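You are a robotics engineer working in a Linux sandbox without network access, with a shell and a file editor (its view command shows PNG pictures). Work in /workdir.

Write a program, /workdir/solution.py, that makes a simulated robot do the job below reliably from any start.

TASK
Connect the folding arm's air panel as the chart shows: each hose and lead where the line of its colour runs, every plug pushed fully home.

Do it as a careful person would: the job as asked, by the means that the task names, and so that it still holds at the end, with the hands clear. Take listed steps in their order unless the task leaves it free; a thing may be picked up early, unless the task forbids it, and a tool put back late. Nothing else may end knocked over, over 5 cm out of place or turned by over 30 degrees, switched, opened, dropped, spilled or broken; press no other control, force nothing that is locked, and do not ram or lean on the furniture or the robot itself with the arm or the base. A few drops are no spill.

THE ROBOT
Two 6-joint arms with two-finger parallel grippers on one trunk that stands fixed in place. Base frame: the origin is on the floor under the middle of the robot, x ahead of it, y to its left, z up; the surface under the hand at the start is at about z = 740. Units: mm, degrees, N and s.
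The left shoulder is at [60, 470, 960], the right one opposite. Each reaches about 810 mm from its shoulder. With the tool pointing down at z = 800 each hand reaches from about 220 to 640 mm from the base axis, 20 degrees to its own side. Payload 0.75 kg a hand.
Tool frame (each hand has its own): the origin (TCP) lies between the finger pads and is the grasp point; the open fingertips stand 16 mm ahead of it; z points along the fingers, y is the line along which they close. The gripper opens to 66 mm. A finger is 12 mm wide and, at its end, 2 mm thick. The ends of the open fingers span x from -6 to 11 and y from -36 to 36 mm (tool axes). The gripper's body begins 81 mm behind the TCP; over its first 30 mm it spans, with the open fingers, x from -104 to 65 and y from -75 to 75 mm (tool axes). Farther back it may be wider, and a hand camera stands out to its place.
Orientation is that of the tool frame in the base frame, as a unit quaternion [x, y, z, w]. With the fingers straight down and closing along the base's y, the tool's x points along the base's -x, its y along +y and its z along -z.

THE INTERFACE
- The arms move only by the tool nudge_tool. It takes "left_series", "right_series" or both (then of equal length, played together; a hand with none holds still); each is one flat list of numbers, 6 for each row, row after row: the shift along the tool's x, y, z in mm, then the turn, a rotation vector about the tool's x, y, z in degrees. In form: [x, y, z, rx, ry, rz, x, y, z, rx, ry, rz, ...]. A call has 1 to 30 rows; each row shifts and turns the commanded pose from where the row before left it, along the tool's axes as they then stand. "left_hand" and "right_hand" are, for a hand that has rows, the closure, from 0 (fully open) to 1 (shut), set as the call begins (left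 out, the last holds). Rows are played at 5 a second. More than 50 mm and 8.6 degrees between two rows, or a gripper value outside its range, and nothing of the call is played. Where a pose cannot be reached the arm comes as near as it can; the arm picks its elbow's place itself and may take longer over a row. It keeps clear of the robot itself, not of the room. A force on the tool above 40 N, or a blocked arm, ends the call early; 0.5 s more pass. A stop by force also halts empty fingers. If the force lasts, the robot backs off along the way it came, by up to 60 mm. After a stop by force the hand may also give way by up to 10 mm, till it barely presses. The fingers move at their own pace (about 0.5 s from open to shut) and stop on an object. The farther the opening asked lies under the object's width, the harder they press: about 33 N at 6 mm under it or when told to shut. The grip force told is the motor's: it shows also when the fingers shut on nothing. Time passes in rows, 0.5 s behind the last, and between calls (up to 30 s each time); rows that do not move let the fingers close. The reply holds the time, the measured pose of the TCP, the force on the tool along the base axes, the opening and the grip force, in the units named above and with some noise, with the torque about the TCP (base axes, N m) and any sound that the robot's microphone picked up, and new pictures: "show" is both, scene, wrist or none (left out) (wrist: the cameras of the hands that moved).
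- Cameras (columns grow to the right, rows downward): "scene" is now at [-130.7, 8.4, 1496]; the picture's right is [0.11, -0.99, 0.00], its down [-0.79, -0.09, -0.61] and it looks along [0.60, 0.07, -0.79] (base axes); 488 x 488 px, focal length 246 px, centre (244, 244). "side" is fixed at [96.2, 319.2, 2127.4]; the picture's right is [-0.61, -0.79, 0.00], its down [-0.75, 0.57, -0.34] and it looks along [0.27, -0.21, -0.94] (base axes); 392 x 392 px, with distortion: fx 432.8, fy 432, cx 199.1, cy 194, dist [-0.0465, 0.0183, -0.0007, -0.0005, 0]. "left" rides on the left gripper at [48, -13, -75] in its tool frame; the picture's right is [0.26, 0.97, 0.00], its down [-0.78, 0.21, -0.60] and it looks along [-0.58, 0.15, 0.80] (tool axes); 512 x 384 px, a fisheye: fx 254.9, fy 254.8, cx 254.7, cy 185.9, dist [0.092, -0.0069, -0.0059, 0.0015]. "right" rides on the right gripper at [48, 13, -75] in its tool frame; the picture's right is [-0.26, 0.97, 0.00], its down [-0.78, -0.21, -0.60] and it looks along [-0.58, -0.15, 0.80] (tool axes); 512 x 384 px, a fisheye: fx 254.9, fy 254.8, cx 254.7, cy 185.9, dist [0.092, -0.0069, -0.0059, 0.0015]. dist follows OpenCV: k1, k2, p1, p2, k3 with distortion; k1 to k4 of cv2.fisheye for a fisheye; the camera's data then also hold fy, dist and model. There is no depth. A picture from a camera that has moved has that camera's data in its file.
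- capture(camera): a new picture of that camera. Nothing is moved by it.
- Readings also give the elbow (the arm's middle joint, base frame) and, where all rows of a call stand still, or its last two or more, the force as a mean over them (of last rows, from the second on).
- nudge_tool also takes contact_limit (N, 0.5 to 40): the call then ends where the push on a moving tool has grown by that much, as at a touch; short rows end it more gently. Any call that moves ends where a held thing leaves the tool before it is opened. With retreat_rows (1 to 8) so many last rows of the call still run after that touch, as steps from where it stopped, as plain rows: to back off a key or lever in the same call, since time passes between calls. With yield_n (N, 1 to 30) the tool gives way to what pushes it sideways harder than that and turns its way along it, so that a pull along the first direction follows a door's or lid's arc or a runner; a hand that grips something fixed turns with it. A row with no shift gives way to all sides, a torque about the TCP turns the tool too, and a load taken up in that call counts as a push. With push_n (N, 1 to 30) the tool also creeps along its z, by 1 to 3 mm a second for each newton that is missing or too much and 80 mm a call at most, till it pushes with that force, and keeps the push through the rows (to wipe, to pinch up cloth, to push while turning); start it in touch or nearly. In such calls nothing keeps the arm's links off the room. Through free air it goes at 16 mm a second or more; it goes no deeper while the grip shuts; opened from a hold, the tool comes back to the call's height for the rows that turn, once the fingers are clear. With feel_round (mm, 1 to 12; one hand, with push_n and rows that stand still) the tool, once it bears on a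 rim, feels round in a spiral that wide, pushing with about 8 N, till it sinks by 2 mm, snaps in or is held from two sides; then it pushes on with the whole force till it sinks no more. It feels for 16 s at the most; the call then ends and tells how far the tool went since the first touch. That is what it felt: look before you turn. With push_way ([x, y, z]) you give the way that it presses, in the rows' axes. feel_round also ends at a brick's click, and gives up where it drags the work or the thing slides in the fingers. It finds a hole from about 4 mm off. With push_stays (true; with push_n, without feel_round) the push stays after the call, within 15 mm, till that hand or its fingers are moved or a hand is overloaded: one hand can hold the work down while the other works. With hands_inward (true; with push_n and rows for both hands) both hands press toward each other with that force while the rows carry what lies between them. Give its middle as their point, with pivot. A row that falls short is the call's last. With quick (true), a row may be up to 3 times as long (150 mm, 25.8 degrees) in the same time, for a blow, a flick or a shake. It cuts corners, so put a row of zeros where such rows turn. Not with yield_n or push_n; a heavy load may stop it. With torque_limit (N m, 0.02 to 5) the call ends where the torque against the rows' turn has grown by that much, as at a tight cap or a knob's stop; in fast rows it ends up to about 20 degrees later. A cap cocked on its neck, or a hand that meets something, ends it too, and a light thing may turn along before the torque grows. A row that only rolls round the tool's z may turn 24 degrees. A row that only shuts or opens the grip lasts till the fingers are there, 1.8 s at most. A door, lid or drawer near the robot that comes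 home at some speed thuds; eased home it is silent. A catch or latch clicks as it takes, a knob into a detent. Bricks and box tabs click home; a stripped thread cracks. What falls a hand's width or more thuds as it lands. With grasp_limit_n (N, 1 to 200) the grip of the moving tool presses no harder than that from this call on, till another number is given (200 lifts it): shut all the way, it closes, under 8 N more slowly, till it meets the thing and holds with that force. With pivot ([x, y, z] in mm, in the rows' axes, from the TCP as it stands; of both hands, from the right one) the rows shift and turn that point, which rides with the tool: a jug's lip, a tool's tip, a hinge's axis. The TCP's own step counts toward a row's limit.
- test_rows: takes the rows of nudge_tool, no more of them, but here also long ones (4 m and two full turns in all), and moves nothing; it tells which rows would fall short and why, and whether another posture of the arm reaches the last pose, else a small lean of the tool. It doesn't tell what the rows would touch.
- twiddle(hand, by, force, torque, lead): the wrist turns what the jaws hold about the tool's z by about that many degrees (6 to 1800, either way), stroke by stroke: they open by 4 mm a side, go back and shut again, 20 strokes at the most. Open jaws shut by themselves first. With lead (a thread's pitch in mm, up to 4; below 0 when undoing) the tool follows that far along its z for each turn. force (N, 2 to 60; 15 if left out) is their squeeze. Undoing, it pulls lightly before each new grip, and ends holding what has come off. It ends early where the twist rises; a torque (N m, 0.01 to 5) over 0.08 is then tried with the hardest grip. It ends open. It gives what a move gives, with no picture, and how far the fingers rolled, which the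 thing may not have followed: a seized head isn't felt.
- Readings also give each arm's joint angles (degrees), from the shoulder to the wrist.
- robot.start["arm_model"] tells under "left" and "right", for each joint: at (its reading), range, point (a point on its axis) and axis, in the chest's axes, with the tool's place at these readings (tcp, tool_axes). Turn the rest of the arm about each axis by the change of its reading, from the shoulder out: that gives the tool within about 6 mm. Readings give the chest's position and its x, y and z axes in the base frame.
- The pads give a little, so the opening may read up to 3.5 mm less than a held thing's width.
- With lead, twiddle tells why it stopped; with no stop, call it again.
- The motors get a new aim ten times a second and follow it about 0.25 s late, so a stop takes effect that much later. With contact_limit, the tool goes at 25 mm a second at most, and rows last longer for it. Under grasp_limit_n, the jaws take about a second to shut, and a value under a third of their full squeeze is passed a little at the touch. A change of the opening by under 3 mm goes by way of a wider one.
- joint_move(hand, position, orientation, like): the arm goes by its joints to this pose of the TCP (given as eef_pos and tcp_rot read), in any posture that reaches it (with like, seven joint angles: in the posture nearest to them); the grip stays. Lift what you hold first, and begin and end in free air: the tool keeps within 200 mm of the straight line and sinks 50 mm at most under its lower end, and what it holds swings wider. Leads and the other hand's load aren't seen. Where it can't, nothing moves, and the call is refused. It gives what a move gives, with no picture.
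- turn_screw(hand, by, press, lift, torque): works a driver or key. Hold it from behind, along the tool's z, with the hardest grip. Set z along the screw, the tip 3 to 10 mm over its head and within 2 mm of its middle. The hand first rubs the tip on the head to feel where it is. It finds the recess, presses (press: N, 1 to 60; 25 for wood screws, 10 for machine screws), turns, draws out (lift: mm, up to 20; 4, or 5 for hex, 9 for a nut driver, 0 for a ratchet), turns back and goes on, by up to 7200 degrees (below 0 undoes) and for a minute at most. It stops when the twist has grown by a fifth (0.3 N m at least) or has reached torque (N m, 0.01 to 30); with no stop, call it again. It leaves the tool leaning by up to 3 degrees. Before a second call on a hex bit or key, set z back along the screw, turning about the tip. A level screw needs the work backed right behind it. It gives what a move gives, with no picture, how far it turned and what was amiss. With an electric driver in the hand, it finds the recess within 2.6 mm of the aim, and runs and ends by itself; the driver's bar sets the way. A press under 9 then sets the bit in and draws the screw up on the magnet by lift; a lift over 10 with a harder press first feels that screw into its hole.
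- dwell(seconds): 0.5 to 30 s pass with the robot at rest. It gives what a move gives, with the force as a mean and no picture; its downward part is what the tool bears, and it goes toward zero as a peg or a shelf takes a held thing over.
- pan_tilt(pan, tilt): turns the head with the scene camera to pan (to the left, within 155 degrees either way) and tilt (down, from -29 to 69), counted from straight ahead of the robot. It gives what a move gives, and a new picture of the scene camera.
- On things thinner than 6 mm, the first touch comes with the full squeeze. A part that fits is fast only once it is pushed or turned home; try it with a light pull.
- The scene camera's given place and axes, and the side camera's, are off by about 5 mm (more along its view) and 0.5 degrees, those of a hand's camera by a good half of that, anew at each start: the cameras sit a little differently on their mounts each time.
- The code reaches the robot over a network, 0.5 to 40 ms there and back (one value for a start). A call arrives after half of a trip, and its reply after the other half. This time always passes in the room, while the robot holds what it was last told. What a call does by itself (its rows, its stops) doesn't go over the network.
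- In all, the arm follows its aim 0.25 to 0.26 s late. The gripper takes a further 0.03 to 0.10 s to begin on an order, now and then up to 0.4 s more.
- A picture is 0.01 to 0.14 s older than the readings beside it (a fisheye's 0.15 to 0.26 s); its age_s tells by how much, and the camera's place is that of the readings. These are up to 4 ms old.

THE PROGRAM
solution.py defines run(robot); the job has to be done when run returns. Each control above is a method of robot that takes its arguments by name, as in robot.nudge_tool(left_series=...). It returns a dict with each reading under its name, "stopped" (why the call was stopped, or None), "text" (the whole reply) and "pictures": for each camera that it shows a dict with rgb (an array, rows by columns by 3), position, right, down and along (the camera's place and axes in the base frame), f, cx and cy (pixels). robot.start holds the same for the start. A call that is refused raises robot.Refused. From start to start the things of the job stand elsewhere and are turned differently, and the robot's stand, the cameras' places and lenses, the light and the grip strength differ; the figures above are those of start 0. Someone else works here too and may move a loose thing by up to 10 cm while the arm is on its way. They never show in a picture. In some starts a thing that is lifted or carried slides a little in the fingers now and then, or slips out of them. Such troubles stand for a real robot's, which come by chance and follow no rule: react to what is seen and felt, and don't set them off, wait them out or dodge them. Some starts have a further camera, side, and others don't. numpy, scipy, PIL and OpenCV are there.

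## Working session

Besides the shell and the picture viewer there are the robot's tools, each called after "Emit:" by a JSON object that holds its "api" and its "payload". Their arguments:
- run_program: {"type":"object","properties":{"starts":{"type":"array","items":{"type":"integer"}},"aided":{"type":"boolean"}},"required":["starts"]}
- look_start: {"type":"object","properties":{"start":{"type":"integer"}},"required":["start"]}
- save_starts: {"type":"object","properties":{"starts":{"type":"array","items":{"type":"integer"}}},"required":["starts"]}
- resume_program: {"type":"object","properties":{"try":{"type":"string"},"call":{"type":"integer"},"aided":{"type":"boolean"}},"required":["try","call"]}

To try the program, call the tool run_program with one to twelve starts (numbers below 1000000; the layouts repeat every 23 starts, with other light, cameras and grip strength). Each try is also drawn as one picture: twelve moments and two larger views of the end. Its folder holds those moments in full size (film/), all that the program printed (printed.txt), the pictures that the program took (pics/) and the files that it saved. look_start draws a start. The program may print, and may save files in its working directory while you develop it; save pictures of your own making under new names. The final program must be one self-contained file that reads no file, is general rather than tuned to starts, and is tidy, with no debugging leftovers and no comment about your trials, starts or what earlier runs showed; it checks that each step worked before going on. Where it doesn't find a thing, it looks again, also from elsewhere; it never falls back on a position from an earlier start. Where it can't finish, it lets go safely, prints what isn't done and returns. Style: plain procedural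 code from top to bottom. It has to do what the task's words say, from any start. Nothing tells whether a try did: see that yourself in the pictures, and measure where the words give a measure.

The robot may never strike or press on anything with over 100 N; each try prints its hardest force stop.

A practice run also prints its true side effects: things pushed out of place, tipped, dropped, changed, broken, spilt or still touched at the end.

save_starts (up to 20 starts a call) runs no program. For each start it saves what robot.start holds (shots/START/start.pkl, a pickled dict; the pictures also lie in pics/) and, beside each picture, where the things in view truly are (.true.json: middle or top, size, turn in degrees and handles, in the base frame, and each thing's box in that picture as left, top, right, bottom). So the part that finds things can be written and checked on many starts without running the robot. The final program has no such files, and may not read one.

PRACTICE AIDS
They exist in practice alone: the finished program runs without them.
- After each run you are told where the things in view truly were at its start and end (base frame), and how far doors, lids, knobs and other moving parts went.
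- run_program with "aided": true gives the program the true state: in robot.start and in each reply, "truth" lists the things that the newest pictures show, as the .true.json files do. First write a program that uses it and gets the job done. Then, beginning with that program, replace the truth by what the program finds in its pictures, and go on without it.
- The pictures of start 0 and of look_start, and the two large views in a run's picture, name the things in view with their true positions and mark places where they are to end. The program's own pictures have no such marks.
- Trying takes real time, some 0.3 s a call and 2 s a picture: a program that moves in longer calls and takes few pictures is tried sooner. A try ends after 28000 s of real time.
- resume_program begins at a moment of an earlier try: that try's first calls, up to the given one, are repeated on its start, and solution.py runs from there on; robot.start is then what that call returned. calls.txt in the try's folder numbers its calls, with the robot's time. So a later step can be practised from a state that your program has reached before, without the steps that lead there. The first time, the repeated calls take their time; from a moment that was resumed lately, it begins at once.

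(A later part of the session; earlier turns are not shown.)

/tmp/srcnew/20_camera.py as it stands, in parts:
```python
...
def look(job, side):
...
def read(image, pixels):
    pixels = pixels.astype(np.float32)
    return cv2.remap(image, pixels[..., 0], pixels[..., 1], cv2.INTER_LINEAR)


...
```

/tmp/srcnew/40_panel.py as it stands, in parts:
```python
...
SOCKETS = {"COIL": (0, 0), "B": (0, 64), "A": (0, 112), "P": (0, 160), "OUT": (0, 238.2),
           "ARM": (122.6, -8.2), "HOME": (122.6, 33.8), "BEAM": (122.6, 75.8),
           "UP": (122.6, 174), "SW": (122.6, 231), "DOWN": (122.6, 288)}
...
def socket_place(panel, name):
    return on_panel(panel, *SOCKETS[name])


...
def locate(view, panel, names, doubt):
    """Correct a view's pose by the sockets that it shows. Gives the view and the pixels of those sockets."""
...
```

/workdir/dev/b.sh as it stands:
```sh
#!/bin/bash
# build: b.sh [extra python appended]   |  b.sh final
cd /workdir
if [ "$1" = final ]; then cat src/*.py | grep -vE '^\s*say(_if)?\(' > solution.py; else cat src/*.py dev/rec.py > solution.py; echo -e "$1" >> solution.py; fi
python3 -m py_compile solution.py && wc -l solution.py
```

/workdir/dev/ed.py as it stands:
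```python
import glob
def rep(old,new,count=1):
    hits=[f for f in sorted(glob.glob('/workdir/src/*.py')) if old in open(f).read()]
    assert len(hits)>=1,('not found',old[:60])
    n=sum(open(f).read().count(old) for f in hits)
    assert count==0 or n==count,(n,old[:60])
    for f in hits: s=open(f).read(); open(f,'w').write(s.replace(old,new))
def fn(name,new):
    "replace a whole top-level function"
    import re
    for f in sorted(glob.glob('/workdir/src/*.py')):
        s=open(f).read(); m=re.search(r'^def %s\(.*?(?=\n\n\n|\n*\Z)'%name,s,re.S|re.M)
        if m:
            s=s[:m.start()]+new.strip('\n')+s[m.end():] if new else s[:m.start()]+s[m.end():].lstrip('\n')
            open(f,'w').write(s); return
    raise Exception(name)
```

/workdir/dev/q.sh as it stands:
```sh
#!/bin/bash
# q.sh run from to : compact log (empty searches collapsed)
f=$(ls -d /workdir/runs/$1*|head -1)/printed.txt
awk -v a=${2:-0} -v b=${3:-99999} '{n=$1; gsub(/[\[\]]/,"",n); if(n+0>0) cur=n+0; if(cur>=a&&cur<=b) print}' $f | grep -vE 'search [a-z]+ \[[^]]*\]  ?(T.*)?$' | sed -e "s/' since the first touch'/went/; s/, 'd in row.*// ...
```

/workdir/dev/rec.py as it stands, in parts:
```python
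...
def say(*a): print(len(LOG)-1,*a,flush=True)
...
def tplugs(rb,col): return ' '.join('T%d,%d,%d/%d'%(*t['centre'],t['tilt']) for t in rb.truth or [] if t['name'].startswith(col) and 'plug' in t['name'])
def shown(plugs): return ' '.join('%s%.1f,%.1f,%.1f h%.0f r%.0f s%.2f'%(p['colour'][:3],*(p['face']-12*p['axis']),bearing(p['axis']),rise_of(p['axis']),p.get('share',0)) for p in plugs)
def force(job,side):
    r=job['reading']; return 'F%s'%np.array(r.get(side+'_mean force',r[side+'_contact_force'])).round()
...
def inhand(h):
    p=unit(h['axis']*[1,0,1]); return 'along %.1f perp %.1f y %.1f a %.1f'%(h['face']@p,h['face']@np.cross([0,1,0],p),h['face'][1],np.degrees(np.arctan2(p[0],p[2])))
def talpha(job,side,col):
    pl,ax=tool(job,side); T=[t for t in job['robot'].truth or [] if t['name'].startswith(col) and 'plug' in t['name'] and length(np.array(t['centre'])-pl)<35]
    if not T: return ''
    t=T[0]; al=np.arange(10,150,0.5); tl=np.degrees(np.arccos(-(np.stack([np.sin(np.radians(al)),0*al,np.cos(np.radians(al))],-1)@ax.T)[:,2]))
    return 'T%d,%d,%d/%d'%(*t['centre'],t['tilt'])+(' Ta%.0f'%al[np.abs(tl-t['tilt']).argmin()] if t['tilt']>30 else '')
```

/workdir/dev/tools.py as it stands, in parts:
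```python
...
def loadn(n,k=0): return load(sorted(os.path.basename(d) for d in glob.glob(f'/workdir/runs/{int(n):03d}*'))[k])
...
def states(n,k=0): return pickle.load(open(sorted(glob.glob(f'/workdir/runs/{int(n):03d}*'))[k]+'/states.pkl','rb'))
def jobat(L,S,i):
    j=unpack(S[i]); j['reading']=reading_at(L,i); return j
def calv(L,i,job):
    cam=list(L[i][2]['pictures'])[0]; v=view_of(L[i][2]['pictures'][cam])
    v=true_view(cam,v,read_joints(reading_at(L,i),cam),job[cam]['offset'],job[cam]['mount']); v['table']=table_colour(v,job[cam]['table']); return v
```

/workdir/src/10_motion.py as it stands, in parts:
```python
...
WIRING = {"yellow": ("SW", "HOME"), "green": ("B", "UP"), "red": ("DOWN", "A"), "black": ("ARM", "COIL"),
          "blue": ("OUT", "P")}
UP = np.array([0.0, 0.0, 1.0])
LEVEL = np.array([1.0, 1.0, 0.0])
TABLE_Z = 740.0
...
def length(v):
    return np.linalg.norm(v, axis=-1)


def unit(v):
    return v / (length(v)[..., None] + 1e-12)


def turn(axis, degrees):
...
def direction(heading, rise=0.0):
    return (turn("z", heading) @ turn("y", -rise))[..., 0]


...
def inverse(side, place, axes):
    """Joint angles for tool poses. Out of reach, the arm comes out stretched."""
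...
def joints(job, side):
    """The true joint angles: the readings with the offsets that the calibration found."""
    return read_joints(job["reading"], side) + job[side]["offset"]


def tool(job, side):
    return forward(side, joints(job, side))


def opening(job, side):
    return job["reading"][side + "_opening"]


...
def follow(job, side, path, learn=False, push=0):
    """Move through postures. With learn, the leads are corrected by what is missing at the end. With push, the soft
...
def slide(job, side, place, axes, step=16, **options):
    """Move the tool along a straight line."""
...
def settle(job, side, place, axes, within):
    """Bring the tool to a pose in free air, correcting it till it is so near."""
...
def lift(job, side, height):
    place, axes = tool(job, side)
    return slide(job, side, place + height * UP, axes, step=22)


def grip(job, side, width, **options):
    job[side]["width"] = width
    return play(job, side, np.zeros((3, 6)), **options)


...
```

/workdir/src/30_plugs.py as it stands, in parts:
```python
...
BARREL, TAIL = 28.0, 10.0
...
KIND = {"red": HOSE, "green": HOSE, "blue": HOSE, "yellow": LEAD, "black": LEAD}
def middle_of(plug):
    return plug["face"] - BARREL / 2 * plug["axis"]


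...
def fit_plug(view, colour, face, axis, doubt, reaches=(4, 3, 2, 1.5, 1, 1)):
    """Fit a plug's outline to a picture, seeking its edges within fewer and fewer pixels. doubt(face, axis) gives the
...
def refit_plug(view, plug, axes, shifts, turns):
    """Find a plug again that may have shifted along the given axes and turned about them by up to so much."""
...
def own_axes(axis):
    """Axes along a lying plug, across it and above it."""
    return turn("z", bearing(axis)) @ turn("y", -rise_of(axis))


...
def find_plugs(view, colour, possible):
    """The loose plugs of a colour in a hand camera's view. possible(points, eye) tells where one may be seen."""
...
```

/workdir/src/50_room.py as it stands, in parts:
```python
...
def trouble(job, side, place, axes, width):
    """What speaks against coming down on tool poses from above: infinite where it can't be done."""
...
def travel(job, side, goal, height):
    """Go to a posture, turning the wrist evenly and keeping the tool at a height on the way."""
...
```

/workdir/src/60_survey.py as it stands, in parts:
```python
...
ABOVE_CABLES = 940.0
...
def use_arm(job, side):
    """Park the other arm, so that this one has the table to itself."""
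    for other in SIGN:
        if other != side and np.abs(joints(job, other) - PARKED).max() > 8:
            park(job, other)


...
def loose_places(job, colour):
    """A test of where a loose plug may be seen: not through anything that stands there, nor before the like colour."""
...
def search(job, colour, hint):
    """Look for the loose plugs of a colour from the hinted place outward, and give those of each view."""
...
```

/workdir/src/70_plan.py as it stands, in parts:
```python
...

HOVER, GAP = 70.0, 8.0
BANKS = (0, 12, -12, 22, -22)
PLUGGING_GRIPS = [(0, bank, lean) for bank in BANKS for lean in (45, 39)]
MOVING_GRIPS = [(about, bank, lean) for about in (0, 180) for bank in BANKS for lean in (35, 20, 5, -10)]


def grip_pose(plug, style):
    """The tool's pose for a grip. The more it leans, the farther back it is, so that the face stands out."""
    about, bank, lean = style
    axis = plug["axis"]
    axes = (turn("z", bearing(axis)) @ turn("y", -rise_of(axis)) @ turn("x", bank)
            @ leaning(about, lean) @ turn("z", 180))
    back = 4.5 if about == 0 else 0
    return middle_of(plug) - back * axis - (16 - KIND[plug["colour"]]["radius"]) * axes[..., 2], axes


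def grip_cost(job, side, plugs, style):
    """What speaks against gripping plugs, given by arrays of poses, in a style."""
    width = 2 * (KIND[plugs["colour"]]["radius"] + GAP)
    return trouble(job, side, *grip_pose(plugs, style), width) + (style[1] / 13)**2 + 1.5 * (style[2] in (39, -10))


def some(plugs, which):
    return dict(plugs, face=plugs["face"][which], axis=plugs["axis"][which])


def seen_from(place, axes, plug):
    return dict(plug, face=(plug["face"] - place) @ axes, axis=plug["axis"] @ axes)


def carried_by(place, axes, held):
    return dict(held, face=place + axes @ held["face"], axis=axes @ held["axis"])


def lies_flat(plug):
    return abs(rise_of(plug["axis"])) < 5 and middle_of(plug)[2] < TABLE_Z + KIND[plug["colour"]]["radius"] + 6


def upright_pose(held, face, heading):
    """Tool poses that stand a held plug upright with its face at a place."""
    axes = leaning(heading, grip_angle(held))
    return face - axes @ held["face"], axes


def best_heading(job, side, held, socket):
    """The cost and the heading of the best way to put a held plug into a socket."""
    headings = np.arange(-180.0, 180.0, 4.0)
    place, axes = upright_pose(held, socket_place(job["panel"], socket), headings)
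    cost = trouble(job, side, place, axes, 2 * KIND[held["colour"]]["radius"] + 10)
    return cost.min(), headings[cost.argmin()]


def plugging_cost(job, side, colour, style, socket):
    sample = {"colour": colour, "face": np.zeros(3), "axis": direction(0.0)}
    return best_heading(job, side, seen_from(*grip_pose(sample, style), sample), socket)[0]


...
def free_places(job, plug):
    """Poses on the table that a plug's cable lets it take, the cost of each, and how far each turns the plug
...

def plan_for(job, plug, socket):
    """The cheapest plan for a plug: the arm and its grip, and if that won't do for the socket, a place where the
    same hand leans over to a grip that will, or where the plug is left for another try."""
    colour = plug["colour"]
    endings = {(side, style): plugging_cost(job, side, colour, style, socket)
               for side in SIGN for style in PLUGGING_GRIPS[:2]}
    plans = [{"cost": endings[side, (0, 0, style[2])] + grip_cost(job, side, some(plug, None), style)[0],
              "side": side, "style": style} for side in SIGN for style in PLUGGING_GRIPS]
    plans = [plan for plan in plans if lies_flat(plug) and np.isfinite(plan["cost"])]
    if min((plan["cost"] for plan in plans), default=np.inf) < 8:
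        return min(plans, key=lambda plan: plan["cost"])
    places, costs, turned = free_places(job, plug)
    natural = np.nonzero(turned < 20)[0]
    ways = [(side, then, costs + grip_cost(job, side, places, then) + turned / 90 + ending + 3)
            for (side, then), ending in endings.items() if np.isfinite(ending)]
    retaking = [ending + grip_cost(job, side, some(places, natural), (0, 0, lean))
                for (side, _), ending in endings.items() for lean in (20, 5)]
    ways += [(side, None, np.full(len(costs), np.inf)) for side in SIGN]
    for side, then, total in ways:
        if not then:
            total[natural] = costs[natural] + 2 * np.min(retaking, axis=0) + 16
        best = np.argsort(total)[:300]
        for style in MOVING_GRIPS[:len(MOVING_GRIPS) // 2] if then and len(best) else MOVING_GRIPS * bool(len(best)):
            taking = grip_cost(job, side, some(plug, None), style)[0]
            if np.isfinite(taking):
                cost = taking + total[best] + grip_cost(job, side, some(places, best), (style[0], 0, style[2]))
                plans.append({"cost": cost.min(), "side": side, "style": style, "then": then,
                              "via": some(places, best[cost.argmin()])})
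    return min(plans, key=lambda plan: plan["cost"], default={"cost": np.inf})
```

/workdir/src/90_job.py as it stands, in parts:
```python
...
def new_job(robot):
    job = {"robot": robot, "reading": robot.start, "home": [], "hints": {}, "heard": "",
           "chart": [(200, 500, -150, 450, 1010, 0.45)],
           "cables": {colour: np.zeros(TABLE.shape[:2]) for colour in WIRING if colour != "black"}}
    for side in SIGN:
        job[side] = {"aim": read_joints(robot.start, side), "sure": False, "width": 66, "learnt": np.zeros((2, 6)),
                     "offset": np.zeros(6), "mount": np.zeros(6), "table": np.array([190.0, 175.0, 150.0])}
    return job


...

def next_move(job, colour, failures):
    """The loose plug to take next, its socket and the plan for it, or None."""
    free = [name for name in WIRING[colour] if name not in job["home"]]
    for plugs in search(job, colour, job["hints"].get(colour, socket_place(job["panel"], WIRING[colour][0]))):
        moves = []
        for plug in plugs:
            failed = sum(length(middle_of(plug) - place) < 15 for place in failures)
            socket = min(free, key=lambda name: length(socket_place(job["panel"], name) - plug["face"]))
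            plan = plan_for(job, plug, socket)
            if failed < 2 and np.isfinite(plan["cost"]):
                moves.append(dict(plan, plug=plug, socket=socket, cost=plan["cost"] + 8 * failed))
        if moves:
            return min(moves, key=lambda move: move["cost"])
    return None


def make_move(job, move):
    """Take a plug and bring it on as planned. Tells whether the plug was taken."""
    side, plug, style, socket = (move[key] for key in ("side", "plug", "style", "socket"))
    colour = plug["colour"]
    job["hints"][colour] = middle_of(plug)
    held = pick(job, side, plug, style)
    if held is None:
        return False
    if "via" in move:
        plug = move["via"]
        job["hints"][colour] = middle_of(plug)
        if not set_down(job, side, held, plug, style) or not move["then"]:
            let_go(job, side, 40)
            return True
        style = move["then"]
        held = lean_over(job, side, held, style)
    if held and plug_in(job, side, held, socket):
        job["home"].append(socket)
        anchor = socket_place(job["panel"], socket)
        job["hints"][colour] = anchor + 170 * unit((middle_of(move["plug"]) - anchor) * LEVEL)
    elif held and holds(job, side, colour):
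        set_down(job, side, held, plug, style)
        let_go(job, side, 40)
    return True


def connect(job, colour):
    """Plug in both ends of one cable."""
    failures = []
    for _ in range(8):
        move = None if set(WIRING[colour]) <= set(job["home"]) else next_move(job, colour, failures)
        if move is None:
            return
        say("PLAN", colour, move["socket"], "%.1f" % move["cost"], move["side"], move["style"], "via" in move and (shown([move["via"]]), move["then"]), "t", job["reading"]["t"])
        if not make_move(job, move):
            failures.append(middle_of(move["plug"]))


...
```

```bash
cd /workdir; mkdir -p old/v5; cp src/*.py old/v5/; cat > src/80_handle.py <<'E'


# ---------------------------------------------------------------- handling

ABOVE_PLUGS = 870.0
# Where a socket's hole is felt for, from where it is seen: along the hand's heading and across it.
SEEKING = [(0, 0), (2.5, 0), (-2.5, 0), (0, 2.5), (0, -2.5), (5, 0), (-5, 0)]


def holds(job, side, colour):
    return -3.5 < opening(job, side) - 2 * KIND[colour]["radius"] < 1.5


def between_fingers(job, side, plug):
    held = seen_from(*tool(job, side), plug)
    return dict(held, face=held["face"] * [1, 0, 1], axis=unit(held["axis"] * [1, 0, 1]))


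def refit_held(job, side, view, held):
    """The pose of a plug in the fingers, as the picture shows it."""
    (place, axes), colour = tool(job, side), held["colour"]
    view = dict(view, position=(view["position"] - place) @ axes, axes=axes.T @ view["axes"])
    rough = refit_plug(view, held, turn("y", grip_angle(held)), np.array([3, 2, 8]), np.array([3, 3, 1]))
    middle, fits = middle_of(rough), []
    for start in turn("y", np.arange(-18, 19, 6)) @ rough["axis"]:
        fits.append(fit_plug(view, colour, middle + BARREL / 2 * start, start,
                             lambda face, axis: np.r_[(axis - start) / 0.08, (face - BARREL / 2 * axis - middle) / 3]))
    best = max(fits, key=lambda fit: fit["share"] - 0.006 * abs(grip_angle(fit) - grip_angle(held)))
    axis = unit(best["axis"] * [1, 0, 1])
    say("  held", inhand(best), "s%.2f" % best["share"], "o%.1f" % opening(job, side), talpha(job, side, colour))
    if best["share"] < 0.35:
        return held
    return dict(best, axis=axis, face=best["face"] + KIND[colour]["pin"] * (best["axis"] - axis))


def let_go(job, side, width):
    """Open the fingers, draw them back along their length and go up."""
    grip(job, side, width)
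    place, axes = tool(job, side)
    slide(job, side, place - 25 * axes[:, 2] + 10 * UP, axes, step=10)
    lift(job, side, 55)


def take(job, side, held):
    """Shut the fingers on a plug that lies between them and lift it. Gives its pose in the hand, or None."""
    colour = held["colour"]
    if not grip(job, side, 0, grasp_limit_n=200) and holds(job, side, colour):
        lift(job, side, 50)
        if holds(job, side, colour):
            return refit_held(job, side, look(job, side), held)
    say("  missed", opening(job, side), tplugs(job["robot"], colour))
    let_go(job, side, 2 * (KIND[colour]["radius"] + GAP))
    return None


def way_up(axes):
    """The steepest direction in which open fingers come clear of what lies between them."""
    return unit(UP - axes[2, 1] * axes[:, 1])


def hover(job, side, plug, style):
    """Bring the open hand over a plug. Gives the plug as it is seen from there, or None."""
    use_arm(job, side)
    place, axes = grip_pose(plug, style)
    job[side]["width"] = 56
    travel(job, side, inverse(side, place + HOVER * way_up(axes), axes), ABOVE_CABLES - 40)
    possible = loose_places(job, plug["colour"])
    near = find_plugs(look(job, side), plug["colour"],
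                      lambda points, eye: possible(points, eye) & (length(points - middle_of(plug)) < 28))
    say(" near", shown(near), tplugs(job["robot"], plug["colour"]))
    return near[0] if near else None


def pick(job, side, plug, style):
    """From above a plug, grip it and lift it. Gives its pose in the hand, or None."""
    job[side]["width"] = 2 * (KIND[plug["colour"]]["radius"] + GAP)
    place, axes = grip_pose(plug, style)
    settle(job, side, place + 22 * way_up(axes), axes, 2.5)
    plug = refit_plug(look(job, side), plug, own_axes(plug["axis"]), np.array([6, 6, 4]), np.array([1, 6, 12]))
    say(" over", shown([plug]))
    if plug["share"] < 0.3:
        lift(job, side, HOVER)
        return None
    place, axes = grip_pose(plug, style)
    slide(job, side, place + 6 * way_up(axes), axes, learn=True)
    slide(job, side, place, axes, step=4, push=4 * lies_low(plug))
    say(" down", (tool(job, side)[0] - place) @ own_axes(plug["axis"]), force(job, side))
    return take(job, side, between_fingers(job, side, plug))


def set_down(job, side, held, there):
    """Bring a held plug down on the table. Tells whether it is still held."""
    angle = grip_angle(held)
    axes = grip_pose(there, (0, 0, min(90 - angle, LEANED[2])) if angle > 0 else (180, 0, -90 - angle))[1]
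    place = middle_of(there) - axes @ middle_of(held)
    travel(job, side, inverse(side, place + 50 * UP, axes), ABOVE_PLUGS - 20)
    if holds(job, side, held["colour"]):
        slide(job, side, place + 8 * UP, axes, learn=True)
        slide(job, side, place, axes, step=4, push=3)
    say(" set down", tool(job, side)[0] - place, force(job, side), tplugs(job["robot"], held["colour"]))
    return holds(job, side, held["colour"])


def flat_in_fingers(job, side, held):
    """The pose of a held plug that has sunk flat on the table."""
    plug = carried_by(*tool(job, side), held)
    return dict(plug, face=plug["face"] * LEVEL + middle_of(plug)[2] * UP, axis=unit(plug["axis"] * LEVEL))


def lean_over(job, side, held, socket):
    """Let a plug on the table turn in the loosened fingers while they lean over, and lift it again. If that isn't
    enough for the socket, it is gripped anew. Gives its pose in the hand, or None."""
    grip(job, side, 0, grasp_limit_n=2)
    plug = flat_in_fingers(job, side, held)
    leans = np.linspace(min(90 - grip_angle(held), LEANED[2]), LEANED[2], 7)[1:]
    follow(job, side, [inverse(side, *grip_pose(plug, (0, 0, lean))) for lean in leans], push=3)
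    held = refit_held(job, side, look(job, side), between_fingers(job, side, plug))
    if holds(job, side, held["colour"]) and best_heading(job, side, held, socket)[0] > AWKWARD:
        plug = flat_in_fingers(job, side, held)
        job[side]["width"] = 2 * KIND[held["colour"]]["radius"] + 3
        slide(job, side, *grip_pose(plug, LEANED), push=3)
        say(" caged", force(job, side))
        held = between_fingers(job, side, plug)
    return take(job, side, held)


def socket_as_seen(job, view, socket, otherwise):
    """Where a socket lies for the arm that took a picture, whatever error that arm has left."""
    free = [name for name in SOCKETS if name not in job["home"]]
    better, rings = locate(view, job["panel"], free, (3, 3, 1.5, 0.7, 0.7, 0.7))
    place = view["position"] + view["axes"] @ better["axes"].T @ (socket_place(job["panel"], socket) - better["position"])
    say("  socket", place - socket_place(job["panel"], socket), len(rings), socket in rings)
    return place if socket in rings or len(rings) >= 3 else otherwise


def push_home(job, side, held, target, heading):
    """Lower an upright plug on to a place and push harder and harder while it sinks in. Tells whether it snapped."""
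    pin = KIND[held["colour"]]["pin"]
    place, axes = upright_pose(held, target + pin * UP, heading)
    for height in (10, 6, 3):
        slide(job, side, place + height * UP, axes, learn=True)
    say("  dab", (tool(job, side)[0] - place) @ turn("z", heading))
    job["heard"] = ""
    stop = slide(job, side, place - 2 * UP, axes, step=3)
    for push in (9, 15, 21, 27, 32):
        stop = stop or follow(job, side, [inverse(side, tool(job, side)[0] - UP, axes)], push=push)
        sunk = place[2] - tool(job, side)[0][2]
        say("   push", push, (tool(job, side)[0] - place) @ turn("z", heading), force(job, side), job["heard"][-12:])
        if stop or "snap" in job["heard"] or sunk < min(push / 6, 3.5) - 1.5 * (push < 10) - 1:
            break
    follow(job, side, [joints(job, side)])
    return "snap" in job["heard"]


def plug_in(job, side, held, socket):
    """Carry a held plug to a socket and push it home. Gives whether it is home and its last pose in the hand."""
    colour, target = held["colour"], socket_place(job["panel"], socket)
    pin = KIND[colour]["pin"]
    cost, heading = best_heading(job, side, held, socket)
    say(" plug in", socket, side, "cost %.1f" % cost, heading)
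    if not np.isfinite(cost):
        return False, held
    travel(job, side, inverse(side, *upright_pose(held, target + (pin + 42) * UP, heading)), ABOVE_PLUGS)
    for off in [None] + SEEKING:
        if not holds(job, side, colour):
            return False, held
        view = look(job, side)
        held, target = refit_held(job, side, view, held), socket_as_seen(job, view, socket, target)
        if not np.isfinite(best_heading(job, side, held, socket)[0]):
            break
        if off and push_home(job, side, held, target + turn("z", heading)[:, :2] @ off, heading):
            let_go(job, side, 2 * KIND[colour]["radius"] + 12)
            return True, held
        slide(job, side, *upright_pose(held, target + (pin + 15) * UP, heading), learn=True)
    lift(job, side, 40)
    return False, held
E
cd dev; cat > e.py <<'E'
from ed import *
s=open('/workdir/src/70_plan.py').read()
a=s.index('HOVER, GAP'); b=s.index('def grip_pose')
s=s[:a]+'''HOVER, GAP = 70.0, 8.0
LEANS = (45, 37, 29, 22, 5, -10)
GRIPS = [(about, bank, lean) for about in (0, 180) for bank in (0, 12, -12, 22, -22) for lean in LEANS]
LEANED = (0, 0, 47)
# The cost of plugging in above which a better grip is worth the trouble.
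AWKWARD = 7.0


'''+s[b:]
open('/workdir/src/70_plan.py','w').write(s)
rep("(style[1] / 13)**2 + 1.5 * (style[2] in (39, -10))","(style[1] / 9)**2 + 1.5 * (style[2] < 0)")
fn('lies_flat','''
def lies_low(plug):
    """Whether the fingers may go down on the table or the panel's plate beside a plug."""
    return middle_of(plug)[2] < TABLE_Z + KIND[plug["colour"]]["radius"] + 6


def grip_angle(held):
    """The angle between a held plug and the fingers."""
    return np.degrees(np.arctan2(held["axis"][0], held["axis"][2]))
''')
fn('best_heading','''
def best_heading(job, side, held, socket):
    """The cost and the heading of the best way to put a held plug into a socket."""
    headings, angle = np.arange(-180.0, 180.0, 4.0), grip_angle(held)
    place, axes = upright_pose(held, socket_place(job["panel"], socket), headings)
    cost = trouble(job, side, place, axes, 2 * KIND[held["colour"]]["radius"] + 10)
    return cost.min() + (((angle - 45) / 14)**2 if 15 < angle < 77 else np.inf), headings[cost.argmin()]
''')
fn('plugging_cost','''
def plugging_cost(job, side, colour, lean, socket):
    sample = {"colour": colour, "face": np.zeros(3), "axis": direction(0.0)}
    return best_heading(job, side, seen_from(*grip_pose(sample, (0, 0, lean)), sample), socket)[0]
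''')
fn('plan_for','''
def plan_for(job, plug, socket):
    """The cheapest plan for a plug: the arm, its grip and the way. That is straight to the socket, by a place where
    the fingers lean over, or to a place where the plug is left for another grip."""
    takings = {(side, style): grip_cost(job, side, some(plug, None), style)[0] for side in SIGN for style in GRIPS}
    for place, side, style in job["failures"]:
        takings[side, style] += 7 * (length(place - middle_of(plug)) < 20)
    endings = {(side, lean): plugging_cost(job, side, plug["colour"], lean, socket) for side in SIGN for lean in LEANS}
    plans = [(cost + endings[side, style[2]], side, style, "straight", None)
             for (side, style), cost in takings.items() if style[0] == 0]
    if min(plans)[0] > AWKWARD:
        places, costs, turned = free_places(job, plug)
        natural, retaking = turned < 20, np.full(len(costs), np.inf)
        retaking[natural] = np.min([endings[side, 37] + grip_cost(job, side, some(places, natural), (0, 0, lean))
                                    for side in SIGN for lean in (22, 5)], axis=0)
        for side in SIGN:
            leaning_over = grip_cost(job, side, places, LEANED) + min(endings[side, 29], endings[side, 45] + 3)
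            for way, totals in (("lean", costs + leaning_over + turned / 90 + 3), ("leave", costs + 2 * retaking + 16)):
                best = np.argsort(totals)[:200]
                for style in GRIPS:
                    if len(best) and np.isfinite(takings[side, style]) and (style[0] == 0 or way == "leave"):
                        cost = totals[best] + grip_cost(job, side, some(places, best), (style[0], 0, style[2]))
                        plans.append((cost.min() + takings[side, style], side, style, way, some(places, best[cost.argmin()])))
    return dict(zip(("cost", "side", "style", "way", "via"), min(plans, key=lambda plan: plan[0])), plug=plug, socket=socket)


def resting_place(job, side, held, near):
    """A free place on the table, near another, at which the hand can lay down a plug and lean over."""
    places, costs, turned = free_places(job, near)
    angle = grip_angle(held)
    costs += turned / 30 + grip_cost(job, side, places, lying_grip(held)).clip(0, 900)
    costs += grip_cost(job, side, places, LEANED).clip(0, 30) * (angle > 0)
    return some(places, costs.argmin())
''')
rep('''def upright_pose(''','''def lying_grip(held):
    """The grip in which a held plug lies flat, as nearly as the table lets the hand lean."""
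    angle = grip_angle(held)
    return (0, 0, min(90 - angle, LEANED[2])) if angle > 0 else (180, 0, min(-90 - angle, LEANED[2]))


def upright_pose(''')
rep('''    angle = grip_angle(held)
    axes = grip_pose(there, (0, 0, min(90 - angle, LEANED[2])) if angle > 0 else (180, 0, -90 - angle))[1]
''','''    axes = grip_pose(there, lying_grip(held))[1]
''')
rep("np.linspace(min(90 - grip_angle(held), LEANED[2]), LEANED[2], 7)","np.linspace(lying_grip(held)[2], LEANED[2], 7)")
rep('''    angle = grip_angle(held)
    costs += turned / 30''','''    costs += turned / 30''')
rep("clip(0, 30) * (angle > 0)","clip(0, 30) * (grip_angle(held) > 0)")
rep('"hints": {}, ','"hints": {}, "failures": [], ')
fn('next_move','''
def next_move(job, colour):
    """The plan for the loose plug of a colour that is best taken next, or None."""
    free = [name for name in WIRING[colour] if name not in job["home"]]
    for plugs in search(job, colour, job["hints"].get(colour, socket_place(job["panel"], WIRING[colour][0]))):
        plans = [plan_for(job, plug, free[0]) for plug in plugs]
        plans = [plan for plan in plans if plan["cost"] < 60]
        if plans:
            return min(plans, key=lambda plan: plan["cost"])
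    return None
''')
fn('make_move','''
def fetch(job, plan):
    """Pick up a plug, planning anew if it looks different from near by. Gives the plan and the held plug or None."""
    for _ in range(2):
        say("PLAN", shown([plan["plug"]]), plan["socket"], "%.1f" % plan["cost"], plan["side"], plan["style"], plan["way"], plan["via"] and shown([plan["via"]]), "t", job["reading"]["t"])
        plug = hover(job, plan["side"], plan["plug"], plan["style"])
        if plug is None:
            break
        able = np.isfinite(grip_cost(job, plan["side"], some(plug, None), plan["style"])[0])
        if able and plug["axis"] @ plan["plug"]["axis"] > 0.9:
            return plan, pick(job, plan["side"], plug, plan["style"])
        anew = plan_for(job, plug, plan["socket"])
        if not np.isfinite(anew["cost"]):
            break
        plan = anew
    return plan, None


def make_move(job, plan):
    """Take a plug and bring it on as planned, or lay it down again."""
    plan, held = fetch(job, plan)
    side, plug, socket = plan["side"], plan["plug"], plan["socket"]
    colour, via = plug["colour"], plan["via"]
    job["hints"][colour] = middle_of(plug)
    if held and plan["way"] != "leave" and (via or best_heading(job, side, held, socket)[0] > plan["cost"] + AWKWARD):
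        via = via or resting_place(job, side, held, plug)
        job["hints"][colour] = middle_of(via)
        held = set_down(job, side, held, via) and lean_over(job, side, held, socket)
    if held and plan["way"] != "leave":
        home, held = plug_in(job, side, held, socket)
        if home:
            job["home"].append(socket)
            anchor = socket_place(job["panel"], socket)
            job["hints"][colour] = anchor + 150 * unit((middle_of(plug) - anchor) * LEVEL)
            return
    job["failures"].append((middle_of(plug), side, plan["style"]))
    if held and holds(job, side, colour):
        via = via or resting_place(job, side, held, plug)
        job["hints"][colour] = middle_of(via)
        set_down(job, side, held, via)
        let_go(job, side, 40)
''')
fn('connect','''
def connect(job, colour):
    """Plug in both ends of one cable."""
    for _ in range(6):
        plan = None if set(WIRING[colour]) <= set(job["home"]) else next_move(job, colour)
        if plan is None:
            return
        make_move(job, plan)
''')
E
python3 e.py; ./b.sh; cat > t31.py <<'E'
from tools import *
import time
for k,cases in ((0,((47,'yellow','SW'),)),(2,((47,'yellow','SW'),(128,'yellow','HOME'),(196,'green','B'),(221,'green','UP'),(243,'green','UP'),(396,'red','DOWN'),(423,'red','A'),(469,'black','ARM'),(567,'blue','OUT'),(593,'blue','P')))):
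  L=loadn(12,k); S=states(12,k)
  for i,col,sock in cases:
    job=jobat(L,S,i); job['failures']=[]; v=calv(L,i,job)
    for p in find_plugs(v,col,loose_places(job,col)):
        t=time.time(); m=plan_for(job,p,sock)
        print(i,shown([p]),sock,'%.1f'%m['cost'],m['side'],m['style'],m['way'],m['via'] and shown([m['via']]),'%.1fs'%(time.time()-t))
E
python3 t31.py
```

```text
1347 solution.py
47 yel628.5,371.0,745.8 h-53 r-2 s0.50 SW 1.9 left (0, 0, 37) straight None 0.0s
47 yel600.9,308.9,745.5 h-116 r-1 s0.74 SW 5.9 left (0, 12, 37) straight None 0.0s
47 yel642.7,288.1,745.8 h-118 r-2 s0.59 SW 12.2 left (0, 22, 29) straight None 0.1s
196 gre453.9,-188.6,747.8 h95 r-1 s0.83 B 1.5 right (0, 0, 37) straight None 0.0s
196 gre406.5,-192.5,747.0 h95 r0 s0.76 B 1.5 right (0, 0, 37) straight None 0.0s
221 gre395.6,-172.3,746.7 h-151 r-1 s0.65 UP 25.7 right (0, 0, 5) leave gre288.0,0.0,747.4 h180 r0 s0.00 0.2s
243 gre298.9,-6.5,747.3 h147 r-1 s0.73 UP 14.7 left (0, 0, 5) lean gre329.5,-1.9,747.4 h-105 r0 s0.00 0.2s
396 red546.1,310.7,747.5 h-98 r-1 s0.82 DOWN 1.8 left (0, 0, 37) straight None 0.0s
396 red498.9,317.4,747.3 h-98 r0 s0.80 DOWN 1.4 left (0, 0, 37) straight None 0.0s
423 red561.4,275.9,747.1 h132 r2 s0.64 A 13.6 left (0, 0, 5) lean red571.7,341.0,747.4 h30 r0 s0.00 0.1s
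469 bla579.1,-210.6,746.9 h89 r-2 s0.92 ARM 2.8 right (0, 0, 37) straight None 0.0s
469 bla627.0,-211.1,746.9 h88 r-2 s0.86 ARM 5.0 right (0, -12, 37) straight None 0.0s
567 blu445.0,349.4,747.9 h-78 r1 s0.84 OUT 1.2 left (0, 0, 37) straight None 0.0s
567 blu398.1,338.9,748.1 h-78 r3 s0.83 OUT 1.3 left (0, 0, 37) straight None 0.0s
593 blu392.1,313.5,746.3 h149 r-3 s0.78 P 4.1 left (0, 0, 22) straight None 0.0s
```

```bash
cd /workdir/dev; ./b.sh "RESUME=('012_start0',45,lambda job:(connect(job,'blue'),connect(job,'green')))"
```

```text
1347 solution.py
```

Emit:
{"api": "resume_program", "payload": {"try": "012_start0", "call": 45, "aided": true}}

```text
start 0: the program ran to its end; ended at 501 s after 312 calls; force stops 3, the hardest at 40 N; side effects: none; picture: runs/016_start0/film.png
truly, at the start (base frame, mm): blue hose middle [403.0, 392.0, 743.0]; blue hose plug middle [339.0, 300.0, 747.0], turned 150.0 degrees; blue hose plug middle [383.0, 281.0, 747.0], turned 149.0 degrees; red hose middle [471.0, 469.0, 746.0]; red hose plug middle [476.0, 354.0, 747.0], turned -168.0 degrees; red hose plug middle [517.0, 370.0, 747.0], turned -170.0 degrees; green hose middle [297.0, -237.0, 743.0]; green hose plug middle [342.0, -133.0, 747.0], turned -32.0 degrees; green hose plug middle [381.0, -162.0, 747.0], turned -27.0 degrees; black lead middle [647.0, -289.0, 743.0]; black lead plug middle [594.0, -192.0, 746.0], turned 24.0 degrees; black lead plug middle [640.0, -179.0, 746.0], turned 32.0 degrees; yellow lead middle [550.0, 445.0, 745.0]; yellow lead plug middle [591.0, 344.0, 746.0], turned 34.0 degrees; yellow lead plug middle [633.0, 370.0, 746.0], turned 35.0 degrees
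truly, at the end (base frame, mm): blue hose middle [484.0, 151.0, 813.0]; blue hose plug middle [457.0, 200.0, 796.0], turned -148.0 degrees; blue hose plug middle [457.0, 122.0, 799.0], turned -73.0 degrees; red hose middle [471.0, 469.0, 746.0]; red hose plug middle [476.0, 354.0, 747.0], turned -168.0 degrees; red hose plug middle [517.0, 370.0, 747.0], turned -170.0 degrees; green hose middle [473.0, 37.0, 803.0]; green hose plug middle [514.0, 116.0, 752.0], turned 64.0 degrees; green hose plug middle [458.0, 26.0, 796.0], turned 20.0 degrees; black lead middle [647.0, -289.0, 743.0]; black lead plug middle [594.0, -192.0, 746.0], turned 24.0 degrees; black lead plug middle [640.0, -179.0, 746.0], turned 32.0 degrees; yellow lead middle [550.0, 445.0, 745.0]; yellow lead plug middle [591.0, 344.0, 746.0], turned 34.0 degrees; yellow lead plug middle [633.0, 370.0, 746.0], turned 35.0 degrees; parts bin middle [830.0, -460.0, 802.0], turned -95.0 degrees
o13.6 T577,141,831/63 Ta116
228   socket [-1.4 -1.7 -1.3] 3 True
231   dab [ 0.9 -0.2  4.3]
233    push 9 [ -3.9  -1.7 -15.5] F[-2.  0.  2.] 
234    push 15 [ -4.4  -2.8 -17.5] F[ 4. -4. 17.] 
235    push 21 [ -4.5  -2.6 -17.7] F[16. -8. 24.] 
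236    push 27 [ -5.1  -3.3 -17.7] F[ 20. -12.  27.] 
237    push 32 [ -5.1  -3.3 -18. ] F[15. -8. 33.] 
   [242]  the force on the tool passed its limit at 40 N (the readings are from {' in row 20 (left hand)': 'the force on the tool passed its limit at 40 N (the readings are from after the stop); the commanded pose is now the measured one'}
   [243]  the arm was blocked (hand on something outside); the commanded pose i {'d in row 8 (left hand)': 'the arm was blocked (hand on something outside); the commanded pose is now the measured one'}
   [244]  the arm was blocked (hand on something outside); the commanded pose i {' in row 23 (left hand)': 'the arm was blocked (hand on something outside); the commanded pose is now the measured one'}
244  set down [131.7  82.6  66.6] F[1. 4. 3.] T474,109,820/34 T458,26,796/0
250 search green [330.  20. 740.]  T514,116,752/90 T458,26,796/0
252 search green [290.   0. 740.]  T514,116,752/90 T458,26,796/0
254 search green [420.   0. 740.]  T514,116,752/90 T458,26,796/0
256 search green [290. 210. 740.]  T514,116,752/90 T458,26,796/0
258 search green [420. 210. 740.]  T514,116,752/90 T458,26,796/0
260 search green [550.   0. 740.]  T514,116,752/90 T458,26,796/0
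264 search green [ 290. -210.  740.]  T514,116,752/90 T458,26,796/0
266 search green [ 420. -210.  740.]  T514,116,752/90 T458,26,796/0
270 search green [550. 210. 740.]  T514,116,752/90 T458,26,796/0
274 search green [ 550. -210.  740.]  T514,116,752/90 T458,26,796/0
278 search green [660.   0. 740.]  T514,116,752/90 T458,26,796/0
280 search green [660. 210. 740.]  T514,116,752/90 T458,26,796/0
282 search green [290. 420. 740.]  T514,116,752/90 T458,26,796/0
286 search green [ 660. -210.  740.]  T514,116,752/90 T458,26,796/0
290 search green [420. 420. 740.]  T514,116,752/90 T458,26,796/0
294 search green [ 290. -420.  740.]  T514,116,752/90 T458,26,796/0
296 search green [ 420. -420.  740.]  T514,116,752/90 T458,26,796/0
300 search green [550. 420. 740.]  T514,116,752/90 T458,26,796/0
304 search green [ 550. -420.  740.]  T514,116,752/90 T458,26,796/0
308 search green [660. 420. 740.]  T514,116,752/90 T458,26,796/0
312 search green [ 660. -420.  740.]  T514,116,752/90 T458,26,796/0
real 745 sim 501.0 5, the hardest at 40 N
```

```bash
cd /workdir; dev/q.sh 016 0 245 140 | grep -v "^[0-9]* search" 
```

```text
2 PLAN blu332.1,302.7,747.0 h-112 r-1 s0.80 OUT 1.0 left (0, 0, 37) straight None t 71.2
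4 near blu330.2,298.2,747.3 h-112 r1 s0.76 T339,300,747/90 T383,281,747/90
7 over blu330.9,297.5,747.5 h-113 r0 s0.85
9 down [-0.2 0.8 0.3] F[-4. 2. 12.]
12 held along 23.5 perp -5.9 y -0.2 a 53.4 s0.75 o13.6 T337,302,796/90 Ta52
12 plug in OUT left cost 0.8 28.0
14 held along 23.6 perp -6.7 y 0.3 a 53.0 s0.75 o13.6 T457,203,848/2
14 socket [ 1.8 -0.8 0.4] 4 True
16 held along 23.1 perp -7.3 y 0.3 a 54.4 s0.74 o13.6 T459,201,822/2
16 socket [ 1.4 -1.2 0.1] 4 True
19 dab [-0.2 -0.3 2. ]
21 push 9 [-0.8 0.2 -5.8] F[3. 0. 5.] 
22 push 15 [-0.8 0.7 -9.9] F[10. -7. 12.] 
 [23] None {'heard': 'snap'}
23 push 21 [ -1.5 0.8 -13.7] F[14. -6. 13.] snap
29 PLAN blu389.4,273.5,747.7 h-178 r-4 s0.62 P 11.6 left (0, 0, 5) lean blu308.6,198.6,747.4 h-135 r0 s0.00 t 106.8
31 near blu388.8,269.2,747.4 h-176 r-2 s0.76 T458,200,796/1 T394,269,749/81
33 over blu388.0,268.6,748.5 h-176 r-9 s0.70
35 down [ 1.5 -0.2 -0.2] F[ 1. -0. 10.]
38 held along 18.2 perp -4.6 y -0.2 a 84.8 s0.52 o13.2 T392,272,801/80 Ta84
41 set down [0.3 0.1 4.5] F[-6. 7. 18.] T458,200,796/1 T315,201,753/89
44 held along 19.0 perp -0.9 y -0.2 a 64.1 s0.65 o14.0 T321,206,758/113 Ta66
47 held along 19.3 perp 0.0 y -0.2 a 65.8 s0.74 o12.8 T321,207,806/113 Ta66
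47 plug in P left cost 3.2 4.0
49 held along 19.6 perp -0.8 y 0.4 a 66.5 s0.67 o12.8 T460,124,851/2
49 socket [ 0.3 -2.7 0.4] 6 False
51 held along 19.9 perp 0.8 y 0.4 a 66.0 s0.67 o11.6 T458,122,824/1
51 socket [-0. -2.2 -0.5] 2 True
54 dab [-0.1 -0.9 3.5]
56 push 9 [ 0.2 0.6 -7.1] F[1. 0. 6.] 
57 push 15 [ -0.2 0.9 -10.2] F[ 8. -9. 12.] 
 [58] None {'heard': 'snap'}
58 push 21 [ -0.8 1.2 -14.1] F[ 8. -5. 14.] snap
66 PLAN gre374.3,-166.1,747.7 h54 r0 s0.71 B 4.0 right (0, 0, 45) straight None t 156.6
69 near gre377.2,-162.0,748.8 h54 r1 s0.80 T342,-133,747/90 T381,-162,747/90
71 over gre377.0,-162.2,749.7 h54 r0 s0.82
73 down [-0.7 -1. -1.8] F[-5. -6. 8.]
76 held along 24.0 perp -2.3 y -0.2 a 46.0 s0.78 o13.6 T382,-163,796/90 Ta46
76 plug in B right cost 1.0 12.0
79 held along 25.2 perp -3.2 y -1.2 a 50.5 s0.77 o13.6 T459,25,847/6
79 socket [-0.4 -2.4 -0.5] 8 True
81 held along 25.3 perp -3.2 y -1.0 a 51.0 s0.74 o13.6 T459,24,821/2
81 socket [-0.1 -1.8 -0.8] 6 True
84 dab [0.4 2.2 4.9]
86 push 9 [ 0.2 0.4 -7. ] F[ 2. -1. 6.] 
87 push 15 [ -1.4 0.1 -10.9] F[ 9. 13. 12.] 
 [88] None {'heard': 'snap'}
88 push 21 [ -1.1 0.6 -13.7] F[ 6. 8. 18.] snap
94 PLAN gre329.7,-106.9,747.8 h-165 r0 s0.73 UP 20.9 left (0, 22, 5) lean gre329.5,-1.9,747.4 h-105 r0 s0.00 t 197.6
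98 near gre329.9,-102.9,746.0 h-165 r0 s0.79 T337,-101,748/90 T458,25,796/2
101 settle [-1. 1.4 -3.8]
102 over gre330.2,-103.3,746.5 h-165 r0 s0.69
104 down [-0. 1.1 7. ] F[-3. 7. 19.]
 [105] the force on the tool passed its limit at 40 N (the readings are from {'d in row 1 (left hand)': 'the force on the tool passed its li
105 missed 16.0 T338,-103,747/90 T458,25,796/2
113 PLAN gre331.9,-107.9,748.3 h-166 r-0 s0.62 UP 23.8 right (0, 0, 5) leave gre288.1,-0.5,747.4 h-165 r0 s0.00 t 227.9
115 near gre332.6,-106.6,747.2 h-166 r-0 s0.71 T338,-103,747/90 T458,25,796/2
119 over gre332.4,-106.5,748.7 h-166 r1 s0.68
121 down [ 0.6 0.5 -1.6] F[-7. -7. 7.]
124 held along 18.1 perp -5.1 y -1.5 a 85.5 s0.61 o13.6 T341,-106,798/90 Ta84
127 set down [0.6 1.5 2.7] F[-3. -7. 10.] T293,4,748/89 T458,25,796/2
134 PLAN gre293.9,13.0,746.7 h153 r1 s0.75 UP 13.1 left (0, 0, 5) lean gre329.5,18.1,747.4 h-105 r0 s0.00 t 257.9
136 near gre290.4,12.4,746.4 h154 r1 s0.67 T297,13,747/90 T458,25,796/2
138 over gre290.3,12.1,746.6 h154 r0 s0.65
140 down [-0.1 0.4 1.3] F[-1. 3. 12.]
143 held along 19.1 perp -8.8 y 0.5 a 84.9 s0.60 o13.6 T299,15,800/91 Ta86
146 set down [-0.4 1.1 0.2] F[-6. 8. 8.] T336,22,749/90 T458,26,796/1
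149 held along 21.6 perp -4.5 y -0.5 a 58.9 s0.70 o14.4 T337,23,751/106 Ta59
152 held along 21.9 perp -4.1 y -0.6 a 58.9 s0.75 o13.6 T340,21,804/106 Ta58
152 plug in UP left cost 4.4 -68.0
154 held along 22.6 perp -3.9 y 0.5 a 58.5 s0.63 o13.6 T581,136,849/0
154 socket [-1.6 -2.5 -2. ] 4 False
156 held along 22.7 perp -4.5 y 0.3 a 58.6 s0.68 o13.6 T579,133,821/0
156 socket [-2.4 -0.7 -2.2] 2 True
159 dab [ 0. -0.7 2.4]
161 push 9 [-1.1 -0.1 -7.2] F[10. -6. 8.] 
162 push 15 [-2.1 -0.1 -8.4] F[ 8. -7. 15.] 
163 push 21 [-2.2 -0.1 -9.4] F[ 8. -5. 21.] 
164 push 27 [ -3.2 -0.2 -12.1] F[15. -7. 25.] 
165 push 32 [ -4.1 -0.2 -13.7] F[ 24. -13. 27.] 
168 held along 21.7 perp -9.9 y 1.5 a 52.2 s0.44 o13.6 T579,139,801/8
168 socket [-2.4 -2.9 -0.2] 1 False
171 dab [0.8 1.4 4.6]
173 push 9 [-0.9 0.9 -2.4] F[ 5. -5. 8.] 
174 push 15 [-0.7 1. -3. ] F[ 8. -6. 13.] 
175 push 21 [-3.3 1.8 -7.2] F[ 8. -4. 18.] 
176 push 27 [-13.2 1.9 -16.7] F[11. -5. 24.] 
 [177] the force on the tool passed its limit at 40 N (the readings are from {'d in row 5 (left hand)': 'the force on the tool passed its li
177 push 32 [-13.7 1.2 -16.1] F[-0. 1. 2.] 
180 held along 14.2 perp -4.8 y -0.2 a 45.9 s0.28 o13.6 T577,141,840/53 Ta106
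180 socket [-2.4 -0.1 -0.5] 1 True
183 dab [1.2 0.4 7.2]
185 push 9 [ -3.6 -2.9 -13.6] F[-2. 1. 2.] 
186 push 15 [ -5.9 -4.2 -18.3] F[ 8. -2. 17.] 
187 push 21 [ -6.2 -4.2 -18.5] F[11. -7. 22.] 
188 push 27 [ -5.9 -4. -18.7] F[ 7. -6. 29.] 
189 push 32 [ -5.9 -3.8 -18.8] F[ 4. -4. 34.] 
192 held along 13.2 perp -4.2 y 3.8 a 54.4 s0.21 o13.6 T578,143,838/63 Ta116
192 socket [-1.8 -1.3 -1.3] 5 True
195 dab [ 0.2 -0.4 3.3]
197 push 9 [ -4.3 -5.2 -16.4] F[ 1. -0. 2.] 
198 push 15 [ -4.7 -5.7 -17.8] F[ 5. -4. 20.] 
199 push 21 [ -4.6 -5.6 -17.9] F[ 5. -4. 23.] 
200 push 27 [ -4.6 -5.4 -18.2] F[ 7. -2. 33.] 
201 push 32 [ -4.7 -4.9 -18.2] F[14. -9. 35.] 
204 held along 16.3 perp -13.5 y 0.2 a 48.7 s0.26 o13.6 T576,140,833/63 Ta115
204 socket [-1.4 -1.8 -1.8] 4 True
207 dab [-0.2 0.3 4.4]
209 push 9 [ -4.6 -5.6 -16.2] F[ 1. -1. 7.] 
210 push 15 [ -4.9 -5.6 -17.3] F[10. -6. 19.] 
211 push 21 [ -4.9 -5.5 -17.6] F[ 1. 1. 26.] 
212 push 27 [ -5. -5.4 -17.6] F[10. -6. 29.] 
213 push 32 [ -5. -5.4 -17.7] F[ 8. -7. 33.] 
216 held along 13.9 perp -4.3 y 3.3 a 49.8 s0.22 o13.6 T577,142,830/62 Ta114
216 socket [-1.7 -1.7 -1.4] 4 True
219 dab [-0.1 0.5 4.3]
221 push 9 [ -3.9 -0.7 -14.5] F[ 2. -1. 2.] 
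222 push 15 [ -5. -1.5 -17.2] F[ 7. -5. 16.] 
223 push 21 [ -5.1 -1.3 -17.6] F[11. -6. 25.] 
224 push 27 [ -5.3 -1.3 -17.6] F[ 20. -13. 28.] 
225 push 32 [ -5.5 -1.4 -17.7] F[ 7. -4. 32.] 
228 held along 14.3 perp -4.5 y -0.3 a 40.2 s0.29 o13.6 T577,141,831/63 Ta116
228 socket [-1.4 -1.7 -1.3] 3 True
231 dab [ 0.9 -0.2 4.3]
233 push 9 [ -3.9 -1.7 -15.5] F[-2. 0. 2.] 
234 push 15 [ -4.4 -2.8 -17.5] F[ 4. -4. 17.] 
235 push 21 [ -4.5 -2.6 -17.7] F[16. -8. 24.] 
236 push 27 [ -5.1 -3.3 -17.7] F[ 20. -12. 27.] 
237 push 32 [ -5.1 -3.3 -18. ] F[15. -8. 33.] 
 [242] the force on the tool passed its limit at 40 N (the readings are from {' in row 20 (left hand)': 'the force on the tool passed its li
 [243] the arm was blocked (hand on something outside); the commanded pose i {'d in row 8 (left hand)': 'the arm was blocked (hand on someth
 [244] the arm was blocked (hand on something outside); the commanded pose i {' in row 23 (left hand)': 'the arm was blocked (hand on someth
244 set down [131.7 82.6 66.6] F[1. 4. 3.] T474,109,820/34 T458,26,796/0
```

```bash
cd /workdir/dev; python3 view.py 016_start0 154,156,168,180,192,254 3 1
```

```text
(no output)
```

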